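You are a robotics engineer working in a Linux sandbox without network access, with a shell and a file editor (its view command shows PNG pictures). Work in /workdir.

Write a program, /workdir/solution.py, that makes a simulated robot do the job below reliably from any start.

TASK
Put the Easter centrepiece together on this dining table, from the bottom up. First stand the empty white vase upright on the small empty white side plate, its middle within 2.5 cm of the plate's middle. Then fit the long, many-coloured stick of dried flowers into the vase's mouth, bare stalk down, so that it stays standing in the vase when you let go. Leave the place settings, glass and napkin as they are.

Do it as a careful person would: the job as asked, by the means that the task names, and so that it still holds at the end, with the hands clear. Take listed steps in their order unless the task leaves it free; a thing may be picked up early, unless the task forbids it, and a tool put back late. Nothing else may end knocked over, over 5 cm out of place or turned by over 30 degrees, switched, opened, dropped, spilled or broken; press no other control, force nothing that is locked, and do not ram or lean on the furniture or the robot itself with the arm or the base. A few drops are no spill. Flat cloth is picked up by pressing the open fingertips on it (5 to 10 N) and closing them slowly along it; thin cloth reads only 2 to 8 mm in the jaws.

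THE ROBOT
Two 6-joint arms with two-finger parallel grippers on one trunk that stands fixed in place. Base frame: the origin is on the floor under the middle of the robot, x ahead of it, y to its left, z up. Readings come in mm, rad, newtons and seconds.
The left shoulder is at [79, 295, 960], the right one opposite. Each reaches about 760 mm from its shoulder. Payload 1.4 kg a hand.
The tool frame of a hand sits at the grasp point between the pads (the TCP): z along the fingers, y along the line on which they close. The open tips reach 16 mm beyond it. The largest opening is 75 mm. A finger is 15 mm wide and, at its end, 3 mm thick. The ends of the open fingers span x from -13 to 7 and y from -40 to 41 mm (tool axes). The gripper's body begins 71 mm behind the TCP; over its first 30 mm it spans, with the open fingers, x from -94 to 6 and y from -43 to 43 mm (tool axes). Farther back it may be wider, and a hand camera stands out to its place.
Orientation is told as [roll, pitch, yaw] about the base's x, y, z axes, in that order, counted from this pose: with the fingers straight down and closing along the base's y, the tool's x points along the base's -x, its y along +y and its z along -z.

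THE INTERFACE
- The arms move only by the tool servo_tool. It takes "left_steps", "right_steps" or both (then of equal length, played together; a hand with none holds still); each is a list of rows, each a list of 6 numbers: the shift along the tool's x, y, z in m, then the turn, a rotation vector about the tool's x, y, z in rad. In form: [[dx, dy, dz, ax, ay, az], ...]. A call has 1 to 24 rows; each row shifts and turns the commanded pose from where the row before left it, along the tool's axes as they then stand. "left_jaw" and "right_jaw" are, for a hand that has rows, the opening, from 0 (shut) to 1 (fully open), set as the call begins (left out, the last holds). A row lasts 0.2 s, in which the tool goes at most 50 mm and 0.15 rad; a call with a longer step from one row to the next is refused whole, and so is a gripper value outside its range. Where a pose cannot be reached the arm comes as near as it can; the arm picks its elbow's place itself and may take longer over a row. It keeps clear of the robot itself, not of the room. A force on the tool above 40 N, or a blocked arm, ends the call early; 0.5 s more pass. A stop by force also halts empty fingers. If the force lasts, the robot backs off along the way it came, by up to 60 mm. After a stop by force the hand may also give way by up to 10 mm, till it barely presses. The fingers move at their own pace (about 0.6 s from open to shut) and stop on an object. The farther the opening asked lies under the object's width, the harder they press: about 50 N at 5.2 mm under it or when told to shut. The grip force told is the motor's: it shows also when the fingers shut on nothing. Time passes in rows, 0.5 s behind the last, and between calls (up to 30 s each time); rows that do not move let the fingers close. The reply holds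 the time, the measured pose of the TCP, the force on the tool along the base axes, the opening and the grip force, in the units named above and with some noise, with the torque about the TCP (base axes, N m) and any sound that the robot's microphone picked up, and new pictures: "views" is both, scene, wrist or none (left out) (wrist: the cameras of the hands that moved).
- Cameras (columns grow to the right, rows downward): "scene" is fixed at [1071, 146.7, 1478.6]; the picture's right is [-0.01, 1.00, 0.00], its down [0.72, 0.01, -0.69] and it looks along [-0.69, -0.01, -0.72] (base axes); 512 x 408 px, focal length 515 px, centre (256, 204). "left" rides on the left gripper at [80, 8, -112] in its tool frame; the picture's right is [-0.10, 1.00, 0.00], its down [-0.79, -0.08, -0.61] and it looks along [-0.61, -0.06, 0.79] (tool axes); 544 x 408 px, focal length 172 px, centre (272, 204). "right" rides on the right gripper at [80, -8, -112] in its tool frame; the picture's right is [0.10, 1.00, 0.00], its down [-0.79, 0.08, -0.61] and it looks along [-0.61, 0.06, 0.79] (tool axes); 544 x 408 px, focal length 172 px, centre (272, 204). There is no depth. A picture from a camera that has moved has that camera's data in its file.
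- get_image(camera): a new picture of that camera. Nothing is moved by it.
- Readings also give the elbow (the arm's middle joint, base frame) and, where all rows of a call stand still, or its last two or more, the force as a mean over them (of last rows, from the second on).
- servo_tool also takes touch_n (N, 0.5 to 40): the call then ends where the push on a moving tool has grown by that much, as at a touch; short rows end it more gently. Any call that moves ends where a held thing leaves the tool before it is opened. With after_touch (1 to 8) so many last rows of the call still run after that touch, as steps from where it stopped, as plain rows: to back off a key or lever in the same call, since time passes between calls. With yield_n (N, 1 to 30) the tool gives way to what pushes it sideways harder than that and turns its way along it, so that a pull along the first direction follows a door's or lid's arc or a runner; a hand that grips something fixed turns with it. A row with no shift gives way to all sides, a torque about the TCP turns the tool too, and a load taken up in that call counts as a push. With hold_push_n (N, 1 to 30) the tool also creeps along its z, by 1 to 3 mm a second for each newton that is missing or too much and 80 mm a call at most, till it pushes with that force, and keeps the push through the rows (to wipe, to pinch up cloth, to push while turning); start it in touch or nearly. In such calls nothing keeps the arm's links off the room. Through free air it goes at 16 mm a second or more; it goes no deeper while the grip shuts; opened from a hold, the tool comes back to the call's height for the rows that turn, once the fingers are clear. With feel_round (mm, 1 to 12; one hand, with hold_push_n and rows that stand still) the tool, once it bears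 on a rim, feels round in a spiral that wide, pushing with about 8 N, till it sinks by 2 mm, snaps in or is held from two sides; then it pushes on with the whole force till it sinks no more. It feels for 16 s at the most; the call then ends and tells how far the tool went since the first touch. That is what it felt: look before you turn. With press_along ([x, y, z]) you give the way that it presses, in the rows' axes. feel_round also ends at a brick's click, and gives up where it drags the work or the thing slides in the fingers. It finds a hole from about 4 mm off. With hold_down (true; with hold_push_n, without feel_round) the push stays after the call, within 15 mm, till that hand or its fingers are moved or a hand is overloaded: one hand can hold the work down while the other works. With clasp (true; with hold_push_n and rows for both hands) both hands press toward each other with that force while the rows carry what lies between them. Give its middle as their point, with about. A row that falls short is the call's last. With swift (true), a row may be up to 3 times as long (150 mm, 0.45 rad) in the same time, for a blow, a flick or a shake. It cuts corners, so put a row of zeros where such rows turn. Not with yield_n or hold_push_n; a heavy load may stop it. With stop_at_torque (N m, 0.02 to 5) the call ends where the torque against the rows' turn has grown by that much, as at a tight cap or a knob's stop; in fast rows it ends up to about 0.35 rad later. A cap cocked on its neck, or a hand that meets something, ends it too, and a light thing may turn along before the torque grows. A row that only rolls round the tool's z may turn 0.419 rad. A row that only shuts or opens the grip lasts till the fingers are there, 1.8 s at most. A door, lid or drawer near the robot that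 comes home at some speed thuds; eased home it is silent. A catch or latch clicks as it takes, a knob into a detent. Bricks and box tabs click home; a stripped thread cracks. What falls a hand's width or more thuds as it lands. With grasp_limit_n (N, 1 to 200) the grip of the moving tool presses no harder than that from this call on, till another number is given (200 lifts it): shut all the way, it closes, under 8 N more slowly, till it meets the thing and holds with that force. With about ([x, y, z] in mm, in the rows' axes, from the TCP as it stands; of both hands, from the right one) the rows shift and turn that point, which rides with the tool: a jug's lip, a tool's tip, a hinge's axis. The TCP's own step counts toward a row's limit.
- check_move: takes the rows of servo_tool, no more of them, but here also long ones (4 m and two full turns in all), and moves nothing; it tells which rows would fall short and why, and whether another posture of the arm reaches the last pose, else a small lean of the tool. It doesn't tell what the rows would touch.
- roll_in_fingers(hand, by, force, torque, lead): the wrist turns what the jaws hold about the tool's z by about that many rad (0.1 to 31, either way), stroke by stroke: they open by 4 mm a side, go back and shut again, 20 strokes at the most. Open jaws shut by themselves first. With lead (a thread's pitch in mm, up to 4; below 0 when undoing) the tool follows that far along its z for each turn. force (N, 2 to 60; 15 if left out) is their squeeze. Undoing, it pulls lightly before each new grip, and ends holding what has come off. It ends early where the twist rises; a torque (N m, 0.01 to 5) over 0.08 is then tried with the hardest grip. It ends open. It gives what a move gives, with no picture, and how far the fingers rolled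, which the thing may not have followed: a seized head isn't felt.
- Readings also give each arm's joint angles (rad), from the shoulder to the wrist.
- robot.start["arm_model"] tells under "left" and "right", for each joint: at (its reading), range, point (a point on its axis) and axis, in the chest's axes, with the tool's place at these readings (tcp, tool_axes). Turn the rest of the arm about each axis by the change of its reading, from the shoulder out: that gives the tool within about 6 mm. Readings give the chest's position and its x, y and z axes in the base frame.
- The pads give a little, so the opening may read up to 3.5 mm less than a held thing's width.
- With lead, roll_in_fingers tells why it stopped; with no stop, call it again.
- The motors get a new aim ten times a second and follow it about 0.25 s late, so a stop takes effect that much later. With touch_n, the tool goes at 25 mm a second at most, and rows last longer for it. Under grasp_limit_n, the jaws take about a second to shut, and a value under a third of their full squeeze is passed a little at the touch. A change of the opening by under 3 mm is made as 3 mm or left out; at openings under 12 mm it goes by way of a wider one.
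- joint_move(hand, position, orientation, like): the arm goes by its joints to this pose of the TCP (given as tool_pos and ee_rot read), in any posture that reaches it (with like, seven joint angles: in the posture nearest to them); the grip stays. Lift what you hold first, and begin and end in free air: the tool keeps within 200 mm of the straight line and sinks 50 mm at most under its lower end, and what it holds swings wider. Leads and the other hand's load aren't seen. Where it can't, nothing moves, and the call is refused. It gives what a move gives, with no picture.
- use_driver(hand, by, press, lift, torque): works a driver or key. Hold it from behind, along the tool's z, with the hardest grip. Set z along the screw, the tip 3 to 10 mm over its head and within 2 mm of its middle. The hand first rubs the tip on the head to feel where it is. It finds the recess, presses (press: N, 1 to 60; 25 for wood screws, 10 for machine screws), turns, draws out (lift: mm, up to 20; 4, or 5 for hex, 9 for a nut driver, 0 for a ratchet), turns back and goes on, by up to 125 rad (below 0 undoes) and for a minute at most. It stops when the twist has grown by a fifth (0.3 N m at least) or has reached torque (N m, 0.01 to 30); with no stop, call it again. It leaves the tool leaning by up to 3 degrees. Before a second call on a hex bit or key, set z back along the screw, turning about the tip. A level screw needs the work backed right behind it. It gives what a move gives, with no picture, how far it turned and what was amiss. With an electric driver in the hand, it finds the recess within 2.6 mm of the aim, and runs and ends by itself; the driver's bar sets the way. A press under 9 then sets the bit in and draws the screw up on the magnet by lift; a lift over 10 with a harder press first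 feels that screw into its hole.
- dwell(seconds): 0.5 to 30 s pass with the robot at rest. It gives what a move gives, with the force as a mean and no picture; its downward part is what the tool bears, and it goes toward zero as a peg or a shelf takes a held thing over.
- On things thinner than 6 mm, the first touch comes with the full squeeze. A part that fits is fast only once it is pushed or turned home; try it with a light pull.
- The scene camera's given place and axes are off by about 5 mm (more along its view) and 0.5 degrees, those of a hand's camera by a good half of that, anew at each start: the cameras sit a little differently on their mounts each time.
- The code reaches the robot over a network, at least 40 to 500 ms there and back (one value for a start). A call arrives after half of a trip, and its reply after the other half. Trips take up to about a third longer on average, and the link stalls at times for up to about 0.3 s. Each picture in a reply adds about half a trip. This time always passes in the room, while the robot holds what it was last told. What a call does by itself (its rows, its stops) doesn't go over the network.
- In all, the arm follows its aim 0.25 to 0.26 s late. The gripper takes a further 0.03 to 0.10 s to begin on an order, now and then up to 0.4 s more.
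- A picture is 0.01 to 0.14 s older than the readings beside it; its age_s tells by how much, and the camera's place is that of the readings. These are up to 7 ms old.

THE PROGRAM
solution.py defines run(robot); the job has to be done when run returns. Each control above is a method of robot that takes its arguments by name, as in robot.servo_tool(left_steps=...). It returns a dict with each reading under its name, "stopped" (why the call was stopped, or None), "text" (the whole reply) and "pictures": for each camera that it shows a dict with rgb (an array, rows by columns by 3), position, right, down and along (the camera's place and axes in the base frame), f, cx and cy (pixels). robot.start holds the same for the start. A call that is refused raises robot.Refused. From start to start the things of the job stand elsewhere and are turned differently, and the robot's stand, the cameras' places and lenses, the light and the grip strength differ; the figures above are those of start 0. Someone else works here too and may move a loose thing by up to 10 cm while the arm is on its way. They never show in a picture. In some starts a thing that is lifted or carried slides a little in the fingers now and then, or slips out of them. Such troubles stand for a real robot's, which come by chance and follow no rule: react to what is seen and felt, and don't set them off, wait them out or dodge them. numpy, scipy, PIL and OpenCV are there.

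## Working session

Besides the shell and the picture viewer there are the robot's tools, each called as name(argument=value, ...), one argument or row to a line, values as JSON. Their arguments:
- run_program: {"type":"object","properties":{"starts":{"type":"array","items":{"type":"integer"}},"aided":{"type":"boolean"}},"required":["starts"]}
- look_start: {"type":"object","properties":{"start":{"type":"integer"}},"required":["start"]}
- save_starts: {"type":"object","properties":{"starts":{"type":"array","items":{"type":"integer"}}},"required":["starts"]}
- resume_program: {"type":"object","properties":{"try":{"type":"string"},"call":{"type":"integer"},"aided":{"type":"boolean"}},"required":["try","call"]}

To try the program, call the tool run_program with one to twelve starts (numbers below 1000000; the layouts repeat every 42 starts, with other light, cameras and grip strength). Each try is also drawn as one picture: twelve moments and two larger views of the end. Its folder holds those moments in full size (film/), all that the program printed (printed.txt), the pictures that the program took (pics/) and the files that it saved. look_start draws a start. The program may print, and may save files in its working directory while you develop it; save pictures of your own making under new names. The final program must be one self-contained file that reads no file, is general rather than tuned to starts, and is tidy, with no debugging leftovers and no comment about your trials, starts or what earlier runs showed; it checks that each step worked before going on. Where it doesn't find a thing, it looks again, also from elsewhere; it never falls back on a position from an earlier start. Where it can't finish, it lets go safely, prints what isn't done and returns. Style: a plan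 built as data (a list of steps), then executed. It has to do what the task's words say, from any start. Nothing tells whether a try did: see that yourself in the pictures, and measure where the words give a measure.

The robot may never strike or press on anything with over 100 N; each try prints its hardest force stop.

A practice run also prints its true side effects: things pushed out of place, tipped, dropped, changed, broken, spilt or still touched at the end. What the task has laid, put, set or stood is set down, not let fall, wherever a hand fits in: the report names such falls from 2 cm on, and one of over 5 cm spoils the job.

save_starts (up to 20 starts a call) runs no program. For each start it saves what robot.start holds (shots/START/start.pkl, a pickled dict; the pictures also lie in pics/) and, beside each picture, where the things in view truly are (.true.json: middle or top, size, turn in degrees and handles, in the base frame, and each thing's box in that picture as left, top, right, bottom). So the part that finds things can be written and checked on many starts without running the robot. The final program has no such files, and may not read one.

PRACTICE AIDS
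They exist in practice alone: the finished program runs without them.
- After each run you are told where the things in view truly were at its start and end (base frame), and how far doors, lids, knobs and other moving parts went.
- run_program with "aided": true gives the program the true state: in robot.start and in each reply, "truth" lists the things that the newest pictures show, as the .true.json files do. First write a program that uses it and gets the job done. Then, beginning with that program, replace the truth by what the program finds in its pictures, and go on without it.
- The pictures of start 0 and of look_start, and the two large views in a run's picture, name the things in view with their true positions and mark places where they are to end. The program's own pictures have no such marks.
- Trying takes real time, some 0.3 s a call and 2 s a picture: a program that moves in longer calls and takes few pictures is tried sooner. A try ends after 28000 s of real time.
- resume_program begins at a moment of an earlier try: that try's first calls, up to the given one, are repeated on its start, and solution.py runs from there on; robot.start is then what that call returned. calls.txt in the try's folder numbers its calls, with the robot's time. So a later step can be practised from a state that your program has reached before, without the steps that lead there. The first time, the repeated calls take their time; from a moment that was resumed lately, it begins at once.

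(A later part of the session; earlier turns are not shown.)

```bash
cd /workdir && sed -n 260,720p solution.py
```

```text
    def project(self, eye, points):
        local = in_camera(eye, points)
        return self.centre + self.focal * local[..., :2] / np.maximum(local[..., 2:], 1e-3)

    def on_level(self, pixels, z):
        """Where the rays through these pixels meet a level plane."""
        (position,), (axes,) = self.eye
        rays = np.c_[(pixels - self.centre) / self.focal, np.ones(len(pixels))] @ axes
        return position + rays * ((z - position[2]) / np.minimum(rays[:, 2:], -1e-3))

    def indices(self, pixels):
        column = np.clip(pixels[..., 0] + 0.5, 0, self.width - 1).astype(np.intp)
        row = np.clip(pixels[..., 1] + 0.5, 0, self.height - 1).astype(np.intp)
        return row, column, (column > 0) & (column < self.width - 1) & (row > 0) & (row < self.height - 1)

    @lru_cache(maxsize=180)
    def blurred(self, name, blur):
        return cv2.GaussianBlur(self.maps[name], (0, 0), blur)

    def colour(self, name, pixels, blur):
        shares = self.blurred(name, max(0.5, round(2 * blur) / 2))
        flat = np.clip(pixels, -50, 5000).reshape(len(pixels), -1, 2).astype(np.float32)
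        return cv2.remap(shares, flat, None, cv2.INTER_LINEAR).reshape(pixels.shape[:-1]) / 255

    def trace(self, eye, line, blur, darker=0.0):
        """How well each piece of a line lies on an edge that is brighter on its left."""
        pixels = self.project(eye, line)
        step = np.diff(pixels, axis=1)
        row, column, inside = self.indices(pixels[:, 1:] - step / 2)
        way = np.rint(np.arctan2(-step[..., 0], step[..., 1]) * (EDGE_BINS / 2 / np.pi)).astype(np.intp)
        nearness = 1 / (1 + (np.linspace(0, EDGE_REACH, 256) / blur) ** 2)
        fit = nearness[self.edges[way % EDGE_BINS, row, column]]
        if darker:
            fit = np.maximum(fit, darker * nearness[self.edges[(way + EDGE_BINS // 2) % EDGE_BINS, row, column]])
        return np.where(inside & ~self.hidden[row, column], fit, UNSEEN)


def circle(centre, front, side, radius, angles):
    return centre[:, None] + radius * (np.cos(angles)[..., None] * front[:, None]
                                       + np.sin(angles)[..., None] * side[:, None])


def vase_fit(view, eye, vase, blur):
    """Rates upright or leaning vases by the two edges of the rim, the outline and the pale body."""
    foot, axis = np.broadcast_arrays(*vase, eye.position)[:2]
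    to_eye = eye.position - foot
    level = to_eye - axis * dot(to_eye, axis)
    front = unit(level)
    side = np.cross(axis, front)
    mouth, whole = foot + VASE_HEIGHT * axis, np.linspace(0, 2 * np.pi, 29)
    half = np.arccos(np.clip(VASE_RADIUS / np.maximum(length(level), 1), 0, 1))[:, None]
    low, high = (circle(centre, front, side, radius, half * np.array([-1, 1]))
                 for centre, radius in ((foot, VASE_FOOT), (mouth, VASE_RADIUS)))
    flanks = low[:, :, None] + np.linspace(0.08, 0.97, 10)[:, None] * (high - low)[:, :, None]
    base = circle(foot + 4 * axis, front, side, VASE_FOOT, 0.9 * half * np.linspace(-1, 1, 13))
    edges = np.concatenate([
        view.trace(eye, circle(mouth, front, side, VASE_RADIUS, whole), blur, 0.6),
        view.trace(eye, circle(mouth, front, side, VASE_BORE, -whole), blur),
        view.trace(eye, flanks[:, 0, ::-1], blur, 0.7),
        view.trace(eye, flanks[:, 1], blur, 0.7),
        view.trace(eye, base, blur, 0.7)], axis=1)
    body = np.concatenate([circle(foot + z * axis, front, side, VASE_RADIUS, 0.6 * half * np.linspace(-1, 1, 4))
                           for z in (20, 60, 100)], axis=1)
    return edges.mean(1) - 0.5 * view.colour("runner", view.project(eye, body), 1).mean(1)


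def plate_fit(view, eye, centre, blur):
    """Rates side plates by their outline and their plain pale face."""
    centre = np.broadcast_arrays(centre, eye.position)[0] + PLATE_HEIGHT * UP
    front, side, whole = np.eye(3)[:1], np.eye(3)[1:2], np.linspace(0, 2 * np.pi, 49)
    outline = view.trace(eye, circle(centre, front, side, PLATE_RADIUS, whole), blur + 0.5)
    face, around = (view.project(eye, circle(centre, front, side, PLATE_RADIUS + gap, whole[::3])) for gap in (-12, 8))
    return (0.8 * outline.mean(1) - 0.5 * view.colour("runner", face, 1).mean(1)
            + 0.2 * view.colour("runner", around, 1).mean(1))


def stick_fit(view, eye, stick, blur):
    """Rates sticks by each band's colour on them against that colour beside them; from the head's end, petals look dark."""
    tip, along = np.broadcast_arrays(*stick, eye.position)[:2]
    to_eye = eye.position - tip
    front = unit(to_eye - along * dot(to_eye, along))
    side = np.cross(along, front)
    end_on = 0.7 * ramp(dot(unit(to_eye - STICK_BALANCE * along), along), 0.5, 0.75)[..., None] * (along[:, 2:, None] > 0.5)
    total = weights = 0
    for name, start, end, radius in STICK_BANDS:
        count = int((end - start) / 7)
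        places = start + (np.arange(count) + 0.5) * (end - start) / count
        across = np.array([[0.65, -0.75], [1, 0], [0.65, 0.75], [0, -1 - 5 / radius], [0, 1 + 5 / radius]]) * radius
        section = across[:, :1] * front[:, None] + across[:, 1:] * side[:, None]
        points = (tip[:, None] + places[:, None] * along[:, None])[:, :, None] + section[:, None]
        pixels = view.project(eye, points.reshape(len(tip), -1, 3)).reshape(len(tip), count, 5, 2)
        seen = view.colour(name, pixels, blur)
        if start and end_on.any():
            seen = np.maximum(seen, end_on * view.colour("dark", pixels, blur))
        weight = 0.6 if name == "straw" else 1.0
        total = total + weight * (seen[..., :3].mean(2) - seen[..., 3:].mean(2)).sum(1)
        weights += weight * count
    return total / weights


def napkin_fit(view, eye, napkin, blur):
    """Rates standing napkins by the daffodils on their wings and the runner around their feet."""
    fold, inward = napkin.fold[:, None], heading(napkin.heading)[:, None]
    across = np.cross(UP, inward)
    wings = [NAPKIN_WING[0] * inward + sign * NAPKIN_WING[1] * across for sign in (-1, 1)]

    def mean(name, places):
        out, up = np.array(places).T[..., None]
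        points = np.concatenate([fold + out * wing + up * NAPKIN_HEIGHT * UP for wing in wings], axis=1)
        return view.colour(name, view.project(eye, points), blur).mean(1)

    printed = [(a, b) for a in (0.2, 0.3, 0.4, 0.5, 0.6) for b in (0.12, 0.22, 0.32, 0.42, 0.52) if a + b < 0.86]
    border = [(a, b) for a in np.linspace(0.04, 0.85, 8) for b in (0.04, 0.92 - a)] + [(0.04, b) for b in (0.3, 0.6)]
    outside = [(a, b) for a in np.linspace(0, 1, 8) for b in (-0.07, 1.08 - a)]
    return (mean("daffodil", printed) - mean("daffodil", outside)
            - 0.7 * mean("runner", border) + 0.5 * mean("runner", outside))


def finger_fit(view, eye, pose, opening, blur):
    """Rates the places of a hand's camera by how much lighter its picture is just outside the fingers' outline."""
    start, end = np.swapaxes(FINGER_EDGES + [0, opening / 2, 0], 0, 1)[:, :, None]
    lines, total = start + np.linspace(0, 1, 12)[:, None] * (end - start), 0
    for sign in (-1, 1):
        pixels = view.project(eye, in_base(pose, lines.reshape(1, -1, 3) * [1, sign, 1])).reshape(-1, *lines.shape[:2], 2)
        outward = sign * blur * unit(pixels[:, :, -1:] - pixels[:, :, :1])[..., ::-1] * [1, -1]
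        step = view.colour("light", pixels + outward, 0.6 * blur) - view.colour("light", pixels - outward, 0.6 * blur)
        total = total + 16 * (step / np.sqrt(np.abs(step) + 0.02)).mean((1, 2))
    return total


def blur_at(progress, coarse):
    return coarse ** (1 - progress)


def best_of(rate, seeds, spread, coarse=3.0, keep=3, apart=30.0):
    """Refines the most promising seeds that lie apart; gives (parameters, rating) pairs, best first."""
    values = np.concatenate([rate(seeds[k:k + 1000], coarse) for k in range(0, len(seeds), 1000)])
    found = []
    for _ in range(keep):
        seed = seeds[values.argmax()]
        found.append(maximise(lambda x, progress: rate(x, blur_at(progress, coarse)), seed, spread,
                              rounds=4 + len(spread)))
        values = np.where(length(seeds[:, :2] - seed[:2]) < apart, -np.inf, values)
        if not np.isfinite(values.max()):
            break
    return sorted(found, key=lambda f: -f[1])


def jointly(fit, views, thing, blur):
    return np.mean([fit(view, view.eye, thing, blur) for view in views], axis=0)


def spots(centre, reach, step):
    offsets = np.arange(-reach, reach + step / 2, step)
    points = np.stack(grid(offsets, offsets), -1)
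    return centre[:2] + points[length(points) <= 1.01 * reach]


def tinted_pixels(view, name, count):
    pixels = np.argwhere(view.maps[name] > 150)[:, ::-1]
    return pixels[np.linspace(0, len(pixels) - 1, min(count, len(pixels))).astype(int)].astype(float)


def locate_leaning_vase(views, centre, plate):
    """The vase leans where one side of its foot rests on something, such as the plate's rising rim."""
    def vase(x):
        axis = unit(vector(x[..., 2], x[..., 3], 1))
        foot = x[..., :2] - VASE_HEIGHT * axis[..., :2]
        on_plate = length(foot + VASE_FOOT * unit(axis[..., :2]) - plate[:2]) < PLATE_RADIUS
        height = TABLE + PLATE_WELL * on_plate + VASE_FOOT * length(axis[..., :2])
        return Vase(vector(foot[..., 0], foot[..., 1], height), axis)
    mouths, leans = spots(centre, 28, 4), spots(np.zeros(2), 0.32, 0.08)
    mouth, lean = grid(np.arange(len(mouths)), np.arange(len(leans)))
    x, rating = best_of(lambda x, blur: jointly(vase_fit, views, vase(x), blur), np.c_[mouths[mouth], leans[lean]],
                        [3, 3, 0.04, 0.04], keep=2, apart=6)[0]
    return vase(x), rating


def locate_vase(views, centre, reach, plate):
    """Off the plate the vase counts as upright, unless the pictures clearly show it leaning."""
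    def vase(x):
        return Vase(vector(x[..., 0], x[..., 1], TABLE), UP)
    found = best_of(lambda x, blur: jointly(vase_fit, views, vase(x), blur), spots(centre, reach, 6), [4, 4])
    x, rating = found[0]
    leaning = max((locate_leaning_vase(views, place, plate) for place, value in found if value > 0.75 * rating),
                  key=lambda fit: fit[1])
    return leaning if length(x - plate[:2]) < PLATE_RADIUS or leaning[1] > rating + 0.12 else (vase(x), rating)


def locate_plate(views, centre, reach):
    def plate(x):
        return vector(x[..., 0], x[..., 1], TABLE)
    x, rating = best_of(lambda x, blur: jointly(plate_fit, views, plate(x), blur), spots(centre, reach, 7), [4, 4])[0]
    return plate(x), rating


def lying_stick(x):
    """From the place of its point of balance and its heading."""
    along = heading(x[..., 2])
    return Stick(vector(x[..., 0], x[..., 1], TABLE + STICK_RADIUS) - STICK_BALANCE * along, along)


def lying_seeds(view):
    seeds = [np.zeros((1, 3))]
    for name, start, end, _ in STICK_BANDS[1:4]:
        places = view.on_level(tinted_pixels(view, name, 25), TABLE + 1.5 * STICK_RADIUS)
        index, angle = grid(np.arange(len(places)), degrees(0, 354, 6))
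        seeds.append(np.c_[(places[index] + (STICK_BALANCE - (start + end) / 2) * heading(angle))[:, :2], angle])
    return np.concatenate(seeds)


def locate_lying_stick(views):
    x, rating = best_of(lambda x, blur: jointly(stick_fit, views, lying_stick(x), blur),
                        np.concatenate([lying_seeds(view) for view in views]), [6, 6, 0.05], keep=2, apart=15)[0]
    return lying_stick(x), rating


def locate_standing_stick(views, vase):
    def stick(x):
        return Stick(vase.foot + vector(x[..., 0], x[..., 1], VASE_FLOOR), unit(vector(x[..., 2], x[..., 3], 1)))
    azimuth, offset = grid(degrees(0, 355, 5), np.linspace(-38, 22, 9))
    way = heading(azimuth)[:, :2]
    seeds = np.c_[offset[:, None] * way, ((VASE_BORE - STICK_RADIUS - offset) / VASE_HEIGHT)[:, None] * way]
    x, rating = best_of(lambda x, blur: jointly(stick_fit, views, stick(x), blur), seeds, [5, 5, 0.04, 0.04], keep=2)[0]
    return stick(x), rating


def locate_held(views, side, fit, pose, held, play):
    """Where a thing lies in the tool's frame after it may have swivelled and slid, and how far off the hand is.

    The hand's own camera shows the first; the other two show both together.
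    """
    spread = np.r_[0.025, play.swivel / 8, 0.025, play.slide / 5, 1.5, play.slide / 5, 5, 5, 5]

    def moved(x):
        turned = spin(x[..., :3])
        return type(held)(apply(turned, held[0] + x[..., 3:6]), turned @ held[1])

    def ratings(x, blur):
        origin, axis = carried(pose, moved(x))
        return np.array([fit(view, view.eye, type(held)(origin + x[:, 6:] * (view.camera != side), axis), blur)
                         for view in views])

    swivel, slide = grid(np.arange(-play.swivel, play.swivel, 0.03), np.linspace(-play.slide, play.slide, 9))
    seeds = np.c_[np.outer(swivel, [0, 1, 0]), np.outer(slide, held[1]), np.zeros((len(slide), 3))]
    x, _ = best_of(lambda x, blur: ratings(x, blur).mean(0) - 0.006 * np.log1p((x / spread) ** 2).sum(1),
                   seeds, spread * [1, 0.5, 1, 1, 1, 1, 1, 1, 1], coarse=5, keep=2, apart=0.1)[0]
    return moved(x), x[6:], ratings(x[None], 1).max()


def locate_napkin(views, centre, reach):
    """The standing napkin near a place, or None where the pictures leave it in doubt."""
    def napkin(x):
        return Napkin(vector(x[..., 0], x[..., 1], TABLE), x[..., 2])
    places = np.concatenate([view.on_level(tinted_pixels(view, "daffodil", 100), TABLE + 50) for view in views])
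    places = places[length(places[:, :2] - centre[:2]) < reach]
    if not len(places):
        return None
    index, angle, sign = grid(np.arange(0, len(places), 1 + len(places) // 200), degrees(0, 345, 15), [-1, 1])
    wing = NAPKIN_WING[0] * heading(angle) + (sign * NAPKIN_WING[1])[:, None] * heading(angle + np.pi / 2)
    seeds = np.c_[(places[index] - 0.35 * wing)[:, :2], angle]
    (best, rating), *others = best_of(lambda x, blur: jointly(napkin_fit, views, napkin(x), blur + 0.5), seeds,
                                      [10, 10, 0.15], keep=8, apart=30)
    rivals = [value for x, value in others if length(x[:2] - best[:2]) > 30 or np.cos(x[2] - best[2]) < 0.9]
    return napkin(best) if rating > 1.12 * max(rivals + [0.12]) else None


def bare_runner(views, points):
    """Whether some picture shows nothing but the runner under each point."""
    points = (points * [1, 1, 0] + TABLE * UP)[None]
    return np.max([view.colour("runner", view.project(view.eye, points), 1)[0] for view in views], axis=0) > 0.5


def runner_middle(view, plate):
    """The middle of the free runner around the plate: a place well away from the table's edges."""
    places = vector(*spots(plate, 450, 20).T, TABLE)
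    return np.vstack([plate, places[bare_runner([view], places)]]).mean(0)


# --------------------------------------------------------------- calibration

CAMERAS = ("scene", "left", "right")
# A camera's errors: its arm's six joint readings, the arm's place, the turn and the shift of its mount.
JOINTS, ARM_SHIFT, MOUNT_TURN, MOUNT_SHIFT, ERRORS = slice(0, 6), slice(6, 9), slice(9, 12), slice(12, 15), 15
MOUNT_ERRORS = np.array([0.004, 0.004, 0.004, 2, 2, 3.3])
HAND_ERRORS = np.r_[np.radians([0.8, 1.5, 2.5, 4.5, 2.5, 3.0]), 4, 4, 4, 0.003, 0.003, 0.002, 0.4, 0.4, 0.4]
SCENE_ERRORS = np.r_[HAND_ERRORS[:9], 0.008, 0.008, 0.008, 4, 4, 8]
DRIFT = np.r_[np.radians([0.2, 0.2, 0.3, 0.3, 0.2, 0.2]), 2.5, 2.5, 2.5, np.zeros(6)]  # while the joints move by 1 rad

# What is known of a kind of thing: how to rate it, how numbers place it on the table, its landmarks,
# the least rating that counts as a sighting, and how loosely a sighting places the landmarks.
Kind = namedtuple("Kind", "fit placed numbers marks least looseness")
KINDS = {
    "vase": Kind(vase_fit, lambda x, vase: Vase(vector(x[..., 0], x[..., 1], vase.foot[2]), vase.axis),
                 lambda vase: vase.foot[:2],
                 lambda vase: np.stack([vase.foot, vase.foot + VASE_HEIGHT * vase.axis], -2), 0.4, 1.0),
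    "plate": Kind(plate_fit, lambda x, plate: vector(x[..., 0], x[..., 1], TABLE), lambda plate: plate[:2],
                  lambda plate: (plate + PLATE_HEIGHT * UP)[..., None, :], 0.5, 1.0),
    "stick": Kind(stick_fit, lambda x, stick: lying_stick(x),
                  lambda stick: np.r_[(stick.tip + STICK_BALANCE * stick.along)[:2], bearing(stick.along)],
                  lambda stick: np.stack([stick.tip + s * stick.along for s in (90, 280)], -2), 0.28, 2.5)}
Sighting = namedtuple("Sighting", "view name marks rating")


def sight(view, name, thing):
    """Where a thing's landmarks lie before the camera, from this picture alone."""
    kind = KINDS[name]
    marks = kind.marks(thing)
    centre, (position,), (axes,) = marks.mean(0), *view.eye
    reach = length(centre - position)
    turned = swing(axes[2], unit(centre - position)) @ axes.T
    spread = np.array([0.02, 0.02, 0.02, 3 * reach / view.focal, 3 * reach / view.focal, 0.03 * reach])

    def eyes(x):
        rotation = spin(x[:, :3])
        return Eye(centre + rotation @ (position - centre) + x[:, 3:] @ turned.T, axes @ rotation.transpose(0, 2, 1))

    def score(x, progress):
        return kind.fit(view, eyes(x), thing, blur_at(progress, 3)) - 0.004 * ((x / spread) ** 2).sum(1)

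    x, rating = maximise(score, np.zeros(6), spread, rounds=12, samples=160)
    return Sighting(view, name, in_camera(eyes(x[None]), marks[None])[0], rating)


class Rig:
    """A running estimate of the errors in the joint readings and the cameras' mounts."""

    def __init__(self):
        self.errors = np.zeros(len(CAMERAS) * ERRORS)
        self.covariance = np.diag(np.r_[SCENE_ERRORS, np.zeros(2 * ERRORS)] ** 2)
        self.postures = {}

    @staticmethod
    def part(camera):
        return np.arange(ERRORS) + ERRORS * CAMERAS.index(camera)

    def errors_of(self, camera):
        return self.errors[self.part(camera)]

    def doubt(self, side, joints):
        """Widens the estimate for an arm that has moved. The joints' errors turn the tool but hardly shift it."""
        sizes = DRIFT * np.sqrt(length(joints - self.postures[side])) if side in self.postures else HAND_ERRORS
        places = forward(BASES[side], joints + np.vstack([np.zeros(6), 1e-3 * np.eye(6)])).position
        effects = np.eye(ERRORS)
        effects[ARM_SHIFT, JOINTS] = (places[0] - places[1:]).T / 1e-3
        self.covariance[np.ix_(self.part(side), self.part(side))] += (effects * sizes ** 2) @ effects.T
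        self.postures[side] = joints

    def shift(self, side, offset):
        """Corrects an arm's place, in a way that later pictures can undo."""
        part = self.part(side)[ARM_SHIFT]
        self.errors[part] += offset
        self.covariance[np.ix_(part, part)] += np.outer(offset, offset) / 2

    @staticmethod
    def eyes(view, errors):
        position, axes = view.told
        if view.camera in BASES:
            read = forward(BASES[view.camera], view.joints)
            true = forward(BASES[view.camera] + errors[:, ARM_SHIFT], view.joints + errors[:, JOINTS])
            change = true.rotation @ read.rotation.T
            position, axes = true.position + change @ (position[0] - read.position), axes @ change.transpose(0, 2, 1)
        return Eye(position + (errors[:, None, MOUNT_SHIFT] @ axes)[:, 0], spin(errors[:, MOUNT_TURN]) @ axes)

    def find_mount(self, view, opening):
        """Finds how a hand's camera sits on its mount from where it shows the open fingers."""
        pose = forward(BASES[view.camera], view.joints)

        def score(z, progress):
            eye = self.eyes(view, np.c_[np.zeros((len(z), ARM_SHIFT.stop)), z * MOUNT_ERRORS])
            return finger_fit(view, eye, pose, opening, blur_at(progress, 5)) - 0.02 * dot(z, z)[:, 0]

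        found = maximise(score, np.zeros(6), np.full(6, 1.3), rounds=16, samples=300)[0]
        self.errors[self.part(view.camera)[ARM_SHIFT.stop:]] = found * MOUNT_ERRORS

    def place(self, views):
        for view in views:
            view.eye = self.eyes(view, self.errors_of(view.camera)[None])

    def align(self, view, things):
        """Moves a hand's camera, as far as its joints are in doubt, until it shows the things where they are."""
        part = self.part(view.camera)
        doubt = np.linalg.cholesky(self.covariance[np.ix_(part, part)])[:, :ARM_SHIFT.stop]

        def eyes(z):
            return self.eyes(view, self.errors[part] + z @ doubt.T)

        def score(z, progress):
            eye, blur = eyes(z), blur_at(progress, 8)
            return sum(KINDS[name].fit(view, eye, thing, blur) for name, thing in things.items()) - 0.01 * dot(z, z)[:, 0]

        view.eye = eyes(maximise(score, np.zeros(9), np.full(9, 1.3), rounds=16, samples=400)[0][None])

    def learn(self, sightings, things):
        """Takes in what was seen at one moment; gives the things as all its pictures together place them."""
        names = sorted({s.name for s in sightings})
        numbers = [KINDS[name].numbers(things[name]) for name in names]
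        count = self.errors.size
        ends = count + np.cumsum([len(n) for n in numbers])
        known = np.pad(np.linalg.inv(self.covariance), (0, ends[-1] - count)) + 1e-6 * np.eye(ends[-1])

        def placed(x, name):
            k = names.index(name)
            return KINDS[name].placed(x[..., ends[k] - len(numbers[k]):ends[k]], things[name])

        def misses(x, s):
            local = in_camera(self.eyes(s.view, x[:, self.part(s.view.camera)]), KINDS[s.name].marks(placed(x, s.name)))
            ray, reach = unit(s.marks), length(s.marks)[:, None]
            deep = dot(local - s.marks, ray)
            return ((local - s.marks - deep * ray) / np.hypot(0.5 * reach / s.view.focal, 0.8)
                    + deep * ray / np.hypot(0.012 * reach, 1.5)).reshape(len(x), -1) / KINDS[s.name].looseness

        x = before = np.concatenate([self.errors, *numbers])
        for tolerance in (30, 15, 8, 4, 3, 3):
            information, pull = known.copy(), known @ (before - x)
            for s in sightings:
                miss = misses(x + np.vstack([0 * x, 1e-4 * np.eye(len(x))]), s)
                slope, trust = (miss[1:] - miss[0]) / 1e-4, 1 / (1 + (miss[0] @ miss[0]) / tolerance ** 2)
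                information, pull = information + trust * slope @ slope.T, pull - trust * slope @ miss[0]
            x = x + np.linalg.solve(information, pull)
        self.errors, self.covariance = x[:count], np.linalg.inv(information)[:count, :count]
        return {name: placed(x, name) for name in names}


# -------------------------------------------------------------------- motion

FULL_OPENING, FULL_GRIP = 75.0, 200
JAW_STEP, STEP_ORDERS = 3, (1.95, 2.1, 2.3, 2.6)  # the jaws' least step, and the smallest orders that may bring it about
LIGHT_TOUCH, FULL_TOUCH = 0.25, 0.65  # N on the fingers
JOINT_FRICTION = np.radians([0.18, 0.7, 0.42, 0.55, 0.3, 0.3])
JOINT_STIFFNESS = np.array([80.0, 80.0, 40.0, 10.0, 10.0, 10.0])
FAST, STEADY, SLOW = 35, 18, 8  # mm a row
STILL = [0.0] * 6


class Arm:
    """One arm, moved by its true joint angles.

    The commands lead these by the joints' friction, by the sag under a load
    and by a trim that the readings give.
    """

    def __init__(self, robot, side, rig):
        self.robot, self.side, self.rig = robot, side, rig
        self.reply, self.opening, self.ordered = robot.start, FULL_OPENING, None
        self.weight, self.load_point, self.lead = 0.0, np.zeros(3), np.zeros(6)
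        self.command, self.aim, self.trim = self.read_pose(), self.read_joints(), np.zeros(6)
        self.trail = []
        self.lens = View(side, robot.start["pictures"][side], self.aim)
        rig.find_mount(self.lens, self.read("width"))
        self.mount = Eye((self.lens.eye.position[0] - self.command.position) @ self.command.rotation,
                         self.lens.eye.axes[0] @ self.command.rotation)

    def read(self, name):
        return self.reply[f"{self.side}_{name}"]

    def read_pose(self):
        return Pose(np.array(self.read("tool_pos"), float),
                    Rotation.from_euler("xyz", self.read("ee_rot")).as_matrix() @ FINGERS_DOWN)
```

```bash
cd /workdir && sed -n 720,1200p solution.py
```

```text
    def read_joints(self):
        return inverse(BASES[self.side], self.read_pose())

    @property
    def base(self):
        return BASES[self.side] + self.rig.errors_of(self.side)[ARM_SHIFT]

    @property
    def misreading(self):
        return self.rig.errors_of(self.side)[JOINTS]

    @property
    def joints(self):
        return self.read_joints() + self.misreading

    @property
    def pose(self):
        return forward(self.base, self.joints)

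    @property
    def goal(self):
        """The pose that the tool was last sent to."""
        return forward(self.base, self.aim + self.misreading)

    def margin(self, joints):
        """How far these angles are from the limits, both as they truly are and as they would be read."""
        return np.minimum(joint_margin(joints), joint_margin(joints - self.misreading))

    def solve(self, pose):
        return inverse(self.base, pose)

    def sag(self, joints):
        pose = forward(self.base, joints + np.vstack([np.zeros(6), 1e-3 * np.eye(6)]))
        heights = (pose.position + pose.rotation @ self.load_point)[:, 2]
        return self.weight * (heights[1:] - heights[0]) / JOINT_STIFFNESS

    def rows_to(self, aim, pace):
        self.lead = np.clip(self.lead + 2 * (aim - self.aim), -JOINT_FRICTION, JOINT_FRICTION)
        self.trim, self.aim = np.where(self.trim * (aim - self.aim) < 0, 0, self.trim), aim
        goal = forward(BASES[self.side], within_limits(aim + self.lead + self.trim + self.sag(aim)))
        shift, twist = goal.position - self.command.position, rotvec_of(self.command.rotation.T @ goal.rotation)
        count = int(np.ceil(max(length(shift) / pace, 250 * length(twist) / pace, 1e-6)))
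        rows = [[*map(float, (self.command.rotation @ spin(twist * k / count)).T @ shift / count / 1000),
                 *map(float, twist / count)] for k in range(count)]
        self.command = goal
        return rows

    def send(self, rows, **options):
        for k in range(0, len(rows), 24):
            jaw = {f"{self.side}_jaw": self.opening / FULL_OPENING} if self.opening != self.ordered else {}
            self.reply = self.robot.servo_tool(**{f"{self.side}_steps": rows[k:k + 24]}, **jaw, **options)
            self.ordered = self.opening
            if self.reply["stopped"] or "out of reach" in self.reply["text"]:
                self.command, self.aim, self.trim = self.read_pose(), self.read_joints(), np.zeros(6)
                reason = self.reply["stopped"] or "the arm fell short"
                raise (Slip if "left the tool" in reason else Setback)(reason)

    def follow(self, path, pace=FAST):
        aims = [joints - self.misreading for joints in path]
        self.trail += aims
        self.send([row for aim in aims for row in self.rows_to(aim, pace)])

    def retrace(self):
        """Goes back to where the trail began, from as far along it as the hand has come."""
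        come = np.argmin(length(np.array(self.trail) - self.aim))
        self.follow([aim + self.misreading for aim in self.trail[come::-1]], STEADY)

    def line(self, goal):
        """Joint angles along the straight way from the present aim to a pose."""
        start = self.goal
        shift, twist = goal.position - start.position, rotvec_of(goal.rotation @ start.rotation.T)
        t = np.linspace(0, 1, 2 + int(max(length(shift), 250 * length(twist)) / 7.5))[1:, None]
        return self.solve(Pose(start.position + t * shift, spin(t * twist) @ start.rotation))

    def move(self, goal, pace=STEADY):
        path = self.line(goal)
        if length(forward(self.base, within_limits(path[-1])).position - goal.position) > 8:
            raise Setback("the pose is out of reach")
        self.follow(path[::-1][::pace // SLOW][::-1], pace)

    def move_towards(self, goal, pace=STEADY):
        """Goes as far along the straight way as the joints allow."""
        path = self.line(goal)
        path = path[np.minimum.accumulate(self.margin(path)) >= min(0, self.margin(self.joints))]
        self.follow(path[::-1][::pace // SLOW][::-1], pace)

    def miss(self):
        """From where the tool should be to where it is."""
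        return self.read_pose().position - forward(BASES[self.side], self.aim).position

    def settle(self):
        """Trims the commands until the tool is where it should be."""
        for _ in range(2):
            if length(self.miss()) < 3:
                break
            self.trim = np.clip(self.trim + self.aim - self.read_joints(), -0.05, 0.05)
            self.send(self.rows_to(self.aim, SLOW))

    def bear(self, weight, point):
        """Takes up or gives off a load without moving the aim."""
        self.weight, self.load_point, self.trim = weight, point, np.zeros(6)
        self.send(self.rows_to(self.aim, SLOW))

    def await_jaws(self):
        for _ in range(6):
            width = self.read("width")
            self.send([STILL])
            if abs(self.read("width") - width) < 0.35:
                break

    def open_jaws(self, opening):
        self.opening = opening
        self.send([STILL] * 4)
        self.await_jaws()
        self.send([STILL], grasp_limit_n=FULL_GRIP)

    def shut_jaws(self, force):
        self.opening = 0.0
        self.send([STILL] * 6, grasp_limit_n=force)
        self.await_jaws()

    def squeeze(self):
        """The mean force on the fingers."""
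        forces = [self.read("finger_force")]
        while len(forces) < (4 if max(forces) > LIGHT_TOUCH else 2):
            with suppress(Slip):
                self.send([STILL])
            forces.append(self.read("finger_force"))
        return np.mean(forces)

    def step_jaws(self, *changes):
        for change in changes:
            self.opening = self.read("width") + change
            with suppress(Slip):
                self.send([STILL])

    def ease_jaws_shut(self, force, narrowest, widest):
        """Closes on a brittle thing, which a step that begins in touch with it may crush.

        So the jaws make their least step from free air, each time from a little nearer, until they press enough.
        """
        self.step_jaws(widest - self.read("width"))
        for _ in range(widest - narrowest):
            start = self.read("width")
            for order in STEP_ORDERS:
                if self.read("width") > start - 1:
                    self.step_jaws(-order)
            squeeze = self.squeeze()
            if squeeze > force or self.read("width") <= narrowest:
                return
            self.step_jaws(2 * JAW_STEP - (1 if squeeze > LIGHT_TOUCH else 2), -JAW_STEP)
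            if self.read("finger_force") > FULL_TOUCH:
                self.step_jaws(JAW_STEP + 1, -JAW_STEP)
                force *= 0.85


# ------------------------------------------------------------------ planning

ROOMY, TIGHT = 45.0, 12.0
FINGERTIP = 16.0
PLINTH_FRONT, PLINTH_TOP = 155.0, 880.0
MAST = [0, 0, 50, 0, 2000, 0]
# Balls that cover the hand, in the tool frame: x, y, z, radius. A finger's y counts from its pad.
FINGER_BALLS = np.array([[0, 2, 8, 8], [-8, 4, -12, 14], [-2, 8, -33, 12], [-29, 7, -31, 16],
                         [-3, 14, -57, 15], [-33, 13, -55, 18], [-65, 13, -55, 26]])
BODY_BALLS = np.array([[-12, -25, -75, 21], [-12, 25, -75, 21], [-75, -25, -75, 22], [-75, 25, -75, 22],
                       [-44, 0, -110, 30], [-44, 0, -150, 30], [-44, 0, -185, 32], [-95, 0, -170, 40],
                       [25, 0, -125, 8], [55, 0, -125, 8], [87, 0, -123, 18]])
# Balls on the upper arm, the forearm and the wrist: link, share of its length, radius.
LINK_BALLS = ((0, 0.4, 50), (0, 0.7, 50), (1, 0, 55), (1, 0.25, 55), (1, 0.5, 50), (1, 0.75, 45), (2, 0, 42), (2, 1, 38))
# Balls along a thing's axis: distance from its foot or tip, radius.
AXIS_BALLS = {Vase: np.array([[50, 52], [85, 53], [110, 53]]),
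              Stick: np.array([[s, 5 if s < 110 else STICK_RADIUS] for s in np.linspace(5, 345, 15)])}

HOVER, NEAR, WITHDRAW = 95.0, 40.0, 90.0
VASE_CARRY, PINCH_OPENING, PINCH_WIDTH, PINCH_SHORTFALL = 40.0, 52.0, 14.0, 27.0
STICK_LIFT, STICK_OPENING, DRAG_OPENING, TIP_CLEARANCE = 105.0, 48.0, 13.0, 4.0
# The stick's way into the vase: its lean, its tip's offset towards the lean, its tip's height over the foot.
INSERTION = ((np.radians(12), -5, 160), (np.radians(18), -18, 70), (np.radians(27), -33, VASE_FLOOR + 2))


def with_radius(centres, radius):
    return np.concatenate([centres, np.broadcast_to(radius, centres.shape[:-1])[..., None]], -1)


def thing_balls(thing):
    (origin, axis), (places, radii) = thing, AXIS_BALLS[type(thing)].T
    return with_radius(origin[..., None, :] + places[:, None] * axis[..., None, :], radii)


def arm_balls(base, joints, opening):
    """The balls of the fingers, and those of the rest of the arm."""
    places, pose = skeleton(base, joints)
    fingers = np.vstack([(FINGER_BALLS + [0, opening / 2, 0, 0]) * [1, sign, 1, 1] for sign in (-1, 1)])
    links = np.stack([with_radius(places[k] + share * (places[k + 1] - places[k]), radius)
                      for k, share, radius in LINK_BALLS], -2)
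    fingers, body = (with_radius(in_base(pose, balls[:, :3]), balls[:, 3]) for balls in (fingers, BODY_BALLS))
    return fingers, np.concatenate([body, links], -2)


def columns_of(thing):
    """A thing as upright columns: x, y, radius, bottom, top, rounding."""
    if isinstance(thing, Vase):
        return [[*(thing.foot + VASE_HEIGHT * thing.axis)[:2], VASE_RADIUS, 0, thing.foot[2] + VASE_HEIGHT, 0]]
    if isinstance(thing, Stick):
        return ball_columns(thing_balls(thing))
    if isinstance(thing, Napkin):
        inward = heading(thing.heading)
        wings = [NAPKIN_WING[0] * inward + sign * NAPKIN_WING[1] * np.cross(UP, inward) for sign in (-1, 1)]
        return ([[*(thing.fold + t * wing)[:2], 4, 0, TABLE + (1 - t) * NAPKIN_HEIGHT, 0]
                 for wing in wings for t in np.linspace(0, 0.9, 6)]
                + [[*(thing.fold + GLASS_OFFSET * inward)[:2], GLASS_RADIUS, 0, TABLE + GLASS_HEIGHT, 0]])
    return [[*thing[:2], PLATE_RADIUS, 0, TABLE + PLATE_HEIGHT, 0]]


def ball_columns(balls):
    return [[x, y, 0, z, z, radius] for x, y, z, radius in balls]


class Room:
    """One arm among the things, the other arm and the robot's own stand. The leeway adds to the gaps at the things."""

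    def __init__(self, arm, other, things, leeway):
        self.arm = arm
        own = [MAST, *ball_columns(np.vstack(arm_balls(other.base, other.joints, 0)) + [0, 0, 0, 20])]
        loose = [[*column[:-1], column[-1] - leeway] for thing in things for column in columns_of(thing)]
        self.columns = np.array(own + loose, np.float32)

    def gap(self, balls, floor):
        x, y, z, radius = np.moveaxis(balls.astype(np.float32), -1, 0)
        gap = np.minimum(z - floor, np.hypot(np.maximum(x - PLINTH_FRONT, 0), np.maximum(z - PLINTH_TOP, 0)))
        for cx, cy, size, bottom, top, rounding in self.columns:
            out, off = np.sqrt((x - cx) ** 2 + (y - cy) ** 2) - size, np.maximum(z - top, bottom - z)
            gap = np.minimum(gap, np.sqrt(np.maximum(out, 0) ** 2 + np.maximum(off, 0) ** 2)
                             + np.minimum(np.maximum(out, off), 0) - rounding)
        return (gap - radius).min(-1)

    def arm_gap(self, joints, opening, held=None, floors=(SETTINGS_TOP, SETTINGS_TOP)):
        """The least gap around the arm and what it holds; nearness to a joint's limit counts as a small gap."""
        gap = np.minimum(600 * self.arm.margin(joints), 3 * ROOMY)
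        fingers, rest = arm_balls(self.arm.base, joints[gap > -ROOMY], opening)
        gaps = [gap[gap > -ROOMY], self.gap(fingers, floors[0]), self.gap(rest, floors[1])]
        if held is not None:
            balls = thing_balls(held)
            centres = in_base(forward(self.arm.base, joints[gap > -ROOMY]), balls[:, :3])
            gaps.append(self.gap(with_radius(centres, balls[:, 3]), floors[0]))
        gap[gap > -ROOMY] = np.min(gaps, axis=0)
        return gap

    def pose_gap(self, poses, opening):
        """The least gap over several poses of a hand that may come down to the table."""
        return self.arm_gap(np.array([self.arm.solve(pose) for pose in poses]), opening, floors=(0, TABLE + 20)).min(0)


def raised(pose, height):
    return Pose(pose.position + height * UP, pose.rotation)


def hovering(pose, height):
    """Over a pose, and drawn back the more the fingers tilt."""
    return Pose(pose.position + height * (UP - 0.42 * pose.rotation[..., 2] * [1, 1, 0]), pose.rotation)


def approach_poses(pose):
    return [hovering(pose, HOVER), hovering(pose, NEAR), pose]


def withdrawn(pose):
    return Pose(pose.position - WITHDRAW * pose.rotation[..., 2], pose.rotation)


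def pick(arrays, index):
    return type(arrays)(*(a[index] for a in arrays))


def hand_pose(held, point, attitude):
    """The tool's pose that has a held thing's foot or tip at this point and its axis along the attitude's z."""
    origin, axis = held
    side = unit(np.array([0.0, 1.0, 0.0]) - axis * axis[..., 1:2])
    rotation = attitude @ np.stack([np.cross(side, axis), side, axis], -2)
    return Pose(point - apply(rotation, origin), rotation)


def clear_path(start, goal, spread, gaps):
    """The straight way between two sets of numbers, bent as little as keeps it clear."""
    t, spread = np.linspace(0, 1, 21)[:, None], np.tile(spread, 2)

    def paths(x):
        once, twice = np.split(x[:, None], 2, axis=-1)
        return start + t * (goal - start) + np.sin(np.pi * t) * once + np.sin(2 * np.pi * t) * twice

    def score(x, _):
        return -(np.maximum(ROOMY - gaps(paths(x)), 0) ** 2).mean(1) - 3 * ((x / spread) ** 2).sum(1)

    best = -np.inf, None
    for scale, samples, enough in ((1, 96, 2 * TIGHT), (2.5, 400, 1.5 * TIGHT)):
        path = paths(maximise(score, 0 * spread, scale * spread, rounds=9, samples=samples)[0][None])
        gap = gaps(path)[0]
        best = max(best, (gap.min(), path[0, 1:]), key=lambda found: found[0])
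        if best[0] > min(enough, gap[0] - 3, gap[-1] - 3):
            return best[1]
    raise Setback("no clear way")


def plan_route(room, goal, opening, held=None):
    path = clear_path(room.arm.joints, goal, np.array([0.15, 0.2, 0.25, 0.25, 0.25, 0.25]),
                      lambda joints: room.arm_gap(joints, opening, held))
    return path[::-1][::int(np.clip(1.4 / np.abs(path - path[-1]).max(), 1, 20))][::-1]


def plan_post(room, targets, scene, shunned):
    """Joint angles at which a hand's camera sees the targets and the arm hinders neither work nor the scene camera."""
    arm = room.arm
    sights = unit(scene - targets)

    def score(joints, _=None):
        pose = forward(arm.base, joints)
        eye = Eye(pose.position + pose.rotation @ arm.mount.position, arm.mount.axes @ pose.rotation.transpose(0, 2, 1))
        u, v = np.moveaxis(arm.lens.project(eye, targets[None]) / [arm.lens.width, arm.lens.height], -1, 0)
        seen = ramp(np.min([u, 1 - u, v, 0.43 - v], axis=0), -0.15, 0.04).mean(1)
        balls = np.concatenate(arm_balls(arm.base, joints, 0), -2)[..., None, :]
        offsets, radius = balls[..., :3] - targets, balls[..., 3]
        hindrance = [(length(offsets[..., :2]) - radius).min((1, 2)) - 230,
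                     (np.sign(arm.base[1]) * balls[..., 1] - radius).min((1, 2)) - 220,
                     (length(offsets - sights * dot(offsets, sights)) - radius).min((1, 2)) - 50,
                     2 * (room.arm_gap(joints, FULL_OPENING) - 90), eye.position[:, 2] - 1030,
                     *(length(eye.position - place) - 150 for place in shunned)]
        return (300 * seen - 0.15 * length(eye.position[:, None] - targets).mean(1) + np.minimum(hindrance, 0).sum(0)
                - 4 * length(joints - arm.joints))

    seeds = np.random.default_rng(0).uniform([-1.3, -1.2, 0.6, -1.3, -1.3, -1.5], [1.3, 0.8, 2.6, 1.3, 1.3, 1.5], (3000, 6))
    values = score(seeds)
    joints, best = max((maximise(score, seeds[k], np.full(6, 0.15), rounds=8, samples=120)
                        for k in np.argsort(-values)[:3]), key=lambda found: found[1])
    return joints if best > score(arm.joints[None])[0] + 15 else None


# The vase is pinched by its wall, at the side, with the fingers tilted as much as the reach needs.

def rim_pinches():
    """The vase in the tool's frame for each pinch, and how awkward that pinch is."""
    tilts = np.r_[degrees(27, 75, 3), np.radians([75, 75, 75])]
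    depths = np.r_[np.interp(tilts[:-3], np.radians([30, 45, 58, 66, 75]), [27, 23, 17, 13, 8]), 5, 2, -1]
    side, k = grid([-1, 1], np.arange(len(tilts)))
    tilt, depth = tilts[k], depths[k]
    ahead = (7 / np.cos(tilt) + depth * np.tan(tilt) - 13) / 2
    to_tool = FINGERS_DOWN @ turn(1, tilt)
    foot = apply(to_tool, -vector(ahead, side * (VASE_RADIUS - PINCH_WIDTH / 2), VASE_HEIGHT - depth))
    return Vase(foot, to_tool @ UP), 80 * (tilt - np.radians(42)) ** 2 + 5 * np.maximum(8 - depth, 0)


def best_yaws(room, held, vase):
    """For each hold of the vase: the best heading for the hand with the vase standing so, and its merit."""
    swivel = degrees(-90, 90, 7.5)
    yaws = bearing(vase.foot - room.arm.base) + swivel
    pose = hand_pose(Vase(held.foot[:, None], held.axis[:, None]), vase.foot, swing(UP, vase.axis) @ turn(2, yaws))
    gaps = room.pose_gap(approach_poses(pose), PINCH_OPENING)
    merits = np.where(gaps > TIGHT, np.minimum(gaps, ROOMY) - 8 * swivel ** 2, -np.inf)
    return yaws[merits.argmax(1)], merits.max(1)


def plan_pinch(room, vase, spot):
    """Merit, hold and the hand's heading for taking the vase to a spot, also if the arm falls a little short."""
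    held, awkward = rim_pinches()
    leaving, outward = best_yaws(room, held, spot)[1], heading(bearing(vase.foot - room.arm.base))
    for shortfall in range(0, 50, 5):
        yaws, taking = best_yaws(room, held, Vase(vase.foot - shortfall * outward, vase.axis))
        merits = taking + leaving - awkward - 5 * shortfall
        if np.isfinite(merits.max()):
            break
    return merits.max(), pick(held, merits.argmax()), yaws[merits.argmax()]


def pinch_pose(arm, held, vase, yaw):
    """At the end of its reach the hand stays a little short; the closing fingers then draw the vase into line."""
    for shortfall in np.linspace(0, PINCH_SHORTFALL, 10):
        pose = hand_pose(held, vase.foot - shortfall * heading(yaw), swing(UP, vase.axis) @ turn(2, yaw))
        if arm.margin(arm.solve(pose)) > 0.01:
            break
    return pose


def plan_carry(room, held, foot, yaw, stick):
    """The way of the upright vase from where it hangs to this place and heading, rather beside the stick than over it."""
    arm, flowers = room.arm, thing_balls(stick)
    start = np.r_[in_base(arm.pose, held.foot[None])[0], bearing(arm.pose.rotation[:, 1]) - np.pi / 2]
    start[3] = yaw + (start[3] - yaw + np.pi) % (2 * np.pi) - np.pi

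    def joints(x):
        return arm.solve(hand_pose(held, x[..., :3], turn(2, x[..., 3])))

    def gaps(x):
        pose = forward(arm.base, joints(x))
        balls = thing_balls(Vase(x[..., :3], np.broadcast_to(UP, pose.position.shape)))
        beside = (length(x[..., None, :2] - flowers[:, :2]) - flowers[:, 3]).min(-1) - VASE_RADIUS
        return np.min([room.arm_gap(joints(x), 0), room.gap(balls, TABLE) + 15,
                       np.interp(beside, [-VASE_RADIUS, 0, 30], [2.1 * TIGHT, 2.5 * TIGHT, ROOMY])], axis=0)

    return joints(clear_path(start, np.r_[foot, yaw], np.array([20, 20, 8, 0.25]), gaps))


# The stick is taken across its flowers, from above, with the fingertips just over the table. The bare stalk would snap.
# To be drawn along the table it needs no grip: the fingertips ride on top of it.

StickGrip = namedtuple("StickGrip", "place way lean roll depth")
Drag = namedtuple("Drag", "first last stroke")


def stick_grips(places):
    """Grips at these distances from the tip, with the hand either way round, leaning and rolled; and their awkwardness.

    The depth tells how far the fingertips reach past the stick's axis.
    """
    place, way, lean, roll = grid(places, [-1, 1], degrees(-20, 30, 10), degrees(-20, 20, 10))
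    depth = (STICK_RADIUS - TIP_CLEARANCE - (STICK_RADIUS + 2) * np.abs(np.sin(roll))) / np.cos(roll)
    return StickGrip(place, way, lean, roll, depth), 15 * np.abs(roll) + 100 * roll ** 2 + 10 * np.abs(lean - 0.2)


def stick_in_hand(grip):
    along = vector(grip.way * np.cos(grip.lean), 0, -np.sin(grip.lean))
    corner = np.maximum(7 * grip.way * np.sin(grip.lean), -3 * grip.way * np.sin(grip.lean))
    beyond = (corner - grip.depth) / np.cos(grip.lean)
    place = grip.place - np.maximum(beyond, 0) * np.sin(grip.lean)
    return Stick(vector(0, 0, FINGERTIP + beyond) - place[..., None] * along, along)


def grip_pose(grip, stick):
    attitude = turn(2, bearing(stick.along)) @ turn(1, np.arccos(stick.along[2]))
    return hand_pose(stick_in_hand(grip), stick.tip, attitude @ turn(2, grip.roll + np.pi * (grip.way > 0)))


def insertion_poses(held, vase, azimuth, twist):
    return [hand_pose(held, vase.foot + offset * heading(azimuth) + height * UP,
                      turn(2, azimuth) @ turn(1, lean) @ turn(2, twist)) for lean, offset, height in INSERTION]


def insertion_gap(room, poses):
    return room.pose_gap([*poses, withdrawn(poses[-1])], FULL_OPENING)


def plan_insertion(room, held, vase, joints, middle):
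    """Merit, the way that the stick will lean and the hand's twist about it.

    The pose is near the given joint angles, and the stick leans towards the table's middle, where it is safe to fall.
    """
    azimuth, twist = grid(degrees(0, 345, 15), degrees(0, 345, 15))
    poses = insertion_poses(held, vase, azimuth, twist)
    gaps = insertion_gap(room, poses)
    awkward = 6 * length(room.arm.solve(poses[0]) - joints) - 8 * np.cos(azimuth - bearing(middle - vase.foot))
    merits = np.where(gaps > TIGHT, np.minimum(gaps, ROOMY) - awkward, -np.inf)
    return merits.max(), azimuth[merits.argmax()], twist[merits.argmax()]


def plan_stick_pick(room, stick, vase, middle):
    """Merit and grip for lifting the stick, best at its point of balance, and standing it in the vase."""
    grips, awkward = stick_grips([182, 205, 228, 257, 289])
    pose = grip_pose(grips, stick)
    gaps = room.pose_gap([*approach_poses(pose), hovering(pose, STICK_LIFT)], STICK_OPENING)
    awkward = awkward + 0.4 * np.abs(grips.place - STICK_BALANCE)
    merits = np.where(gaps > 1.5 * TIGHT, np.minimum(gaps, ROOMY) - awkward, -np.inf)
    best = -np.inf, None
    for rank, k in enumerate(np.argsort(-merits)[:min(24, np.isfinite(merits).sum())]):
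        if rank >= 5 and np.isfinite(best[0]):
            break
        grip = pick(grips, k)
        lifted = room.arm.solve(hovering(grip_pose(grip, stick), STICK_LIFT))
        merit = merits[k] + plan_insertion(room, stick_in_hand(grip), vase, lifted, middle)[0]
        best = max(best, (merit, grip), key=lambda plan: plan[0])
    return best


def slid(stick, distance):
    return Stick(stick.tip - distance * stick.along, stick.along)


def plan_stick_lift(room, held, inward):
    """Poses that lift the stick and take it along itself towards the table's middle, as far as there is room."""
    pose = room.arm.goal
    along, poses = pose.rotation @ held.along, []
    for height in np.linspace(STICK_LIFT / 4, STICK_LIFT, 4):
```

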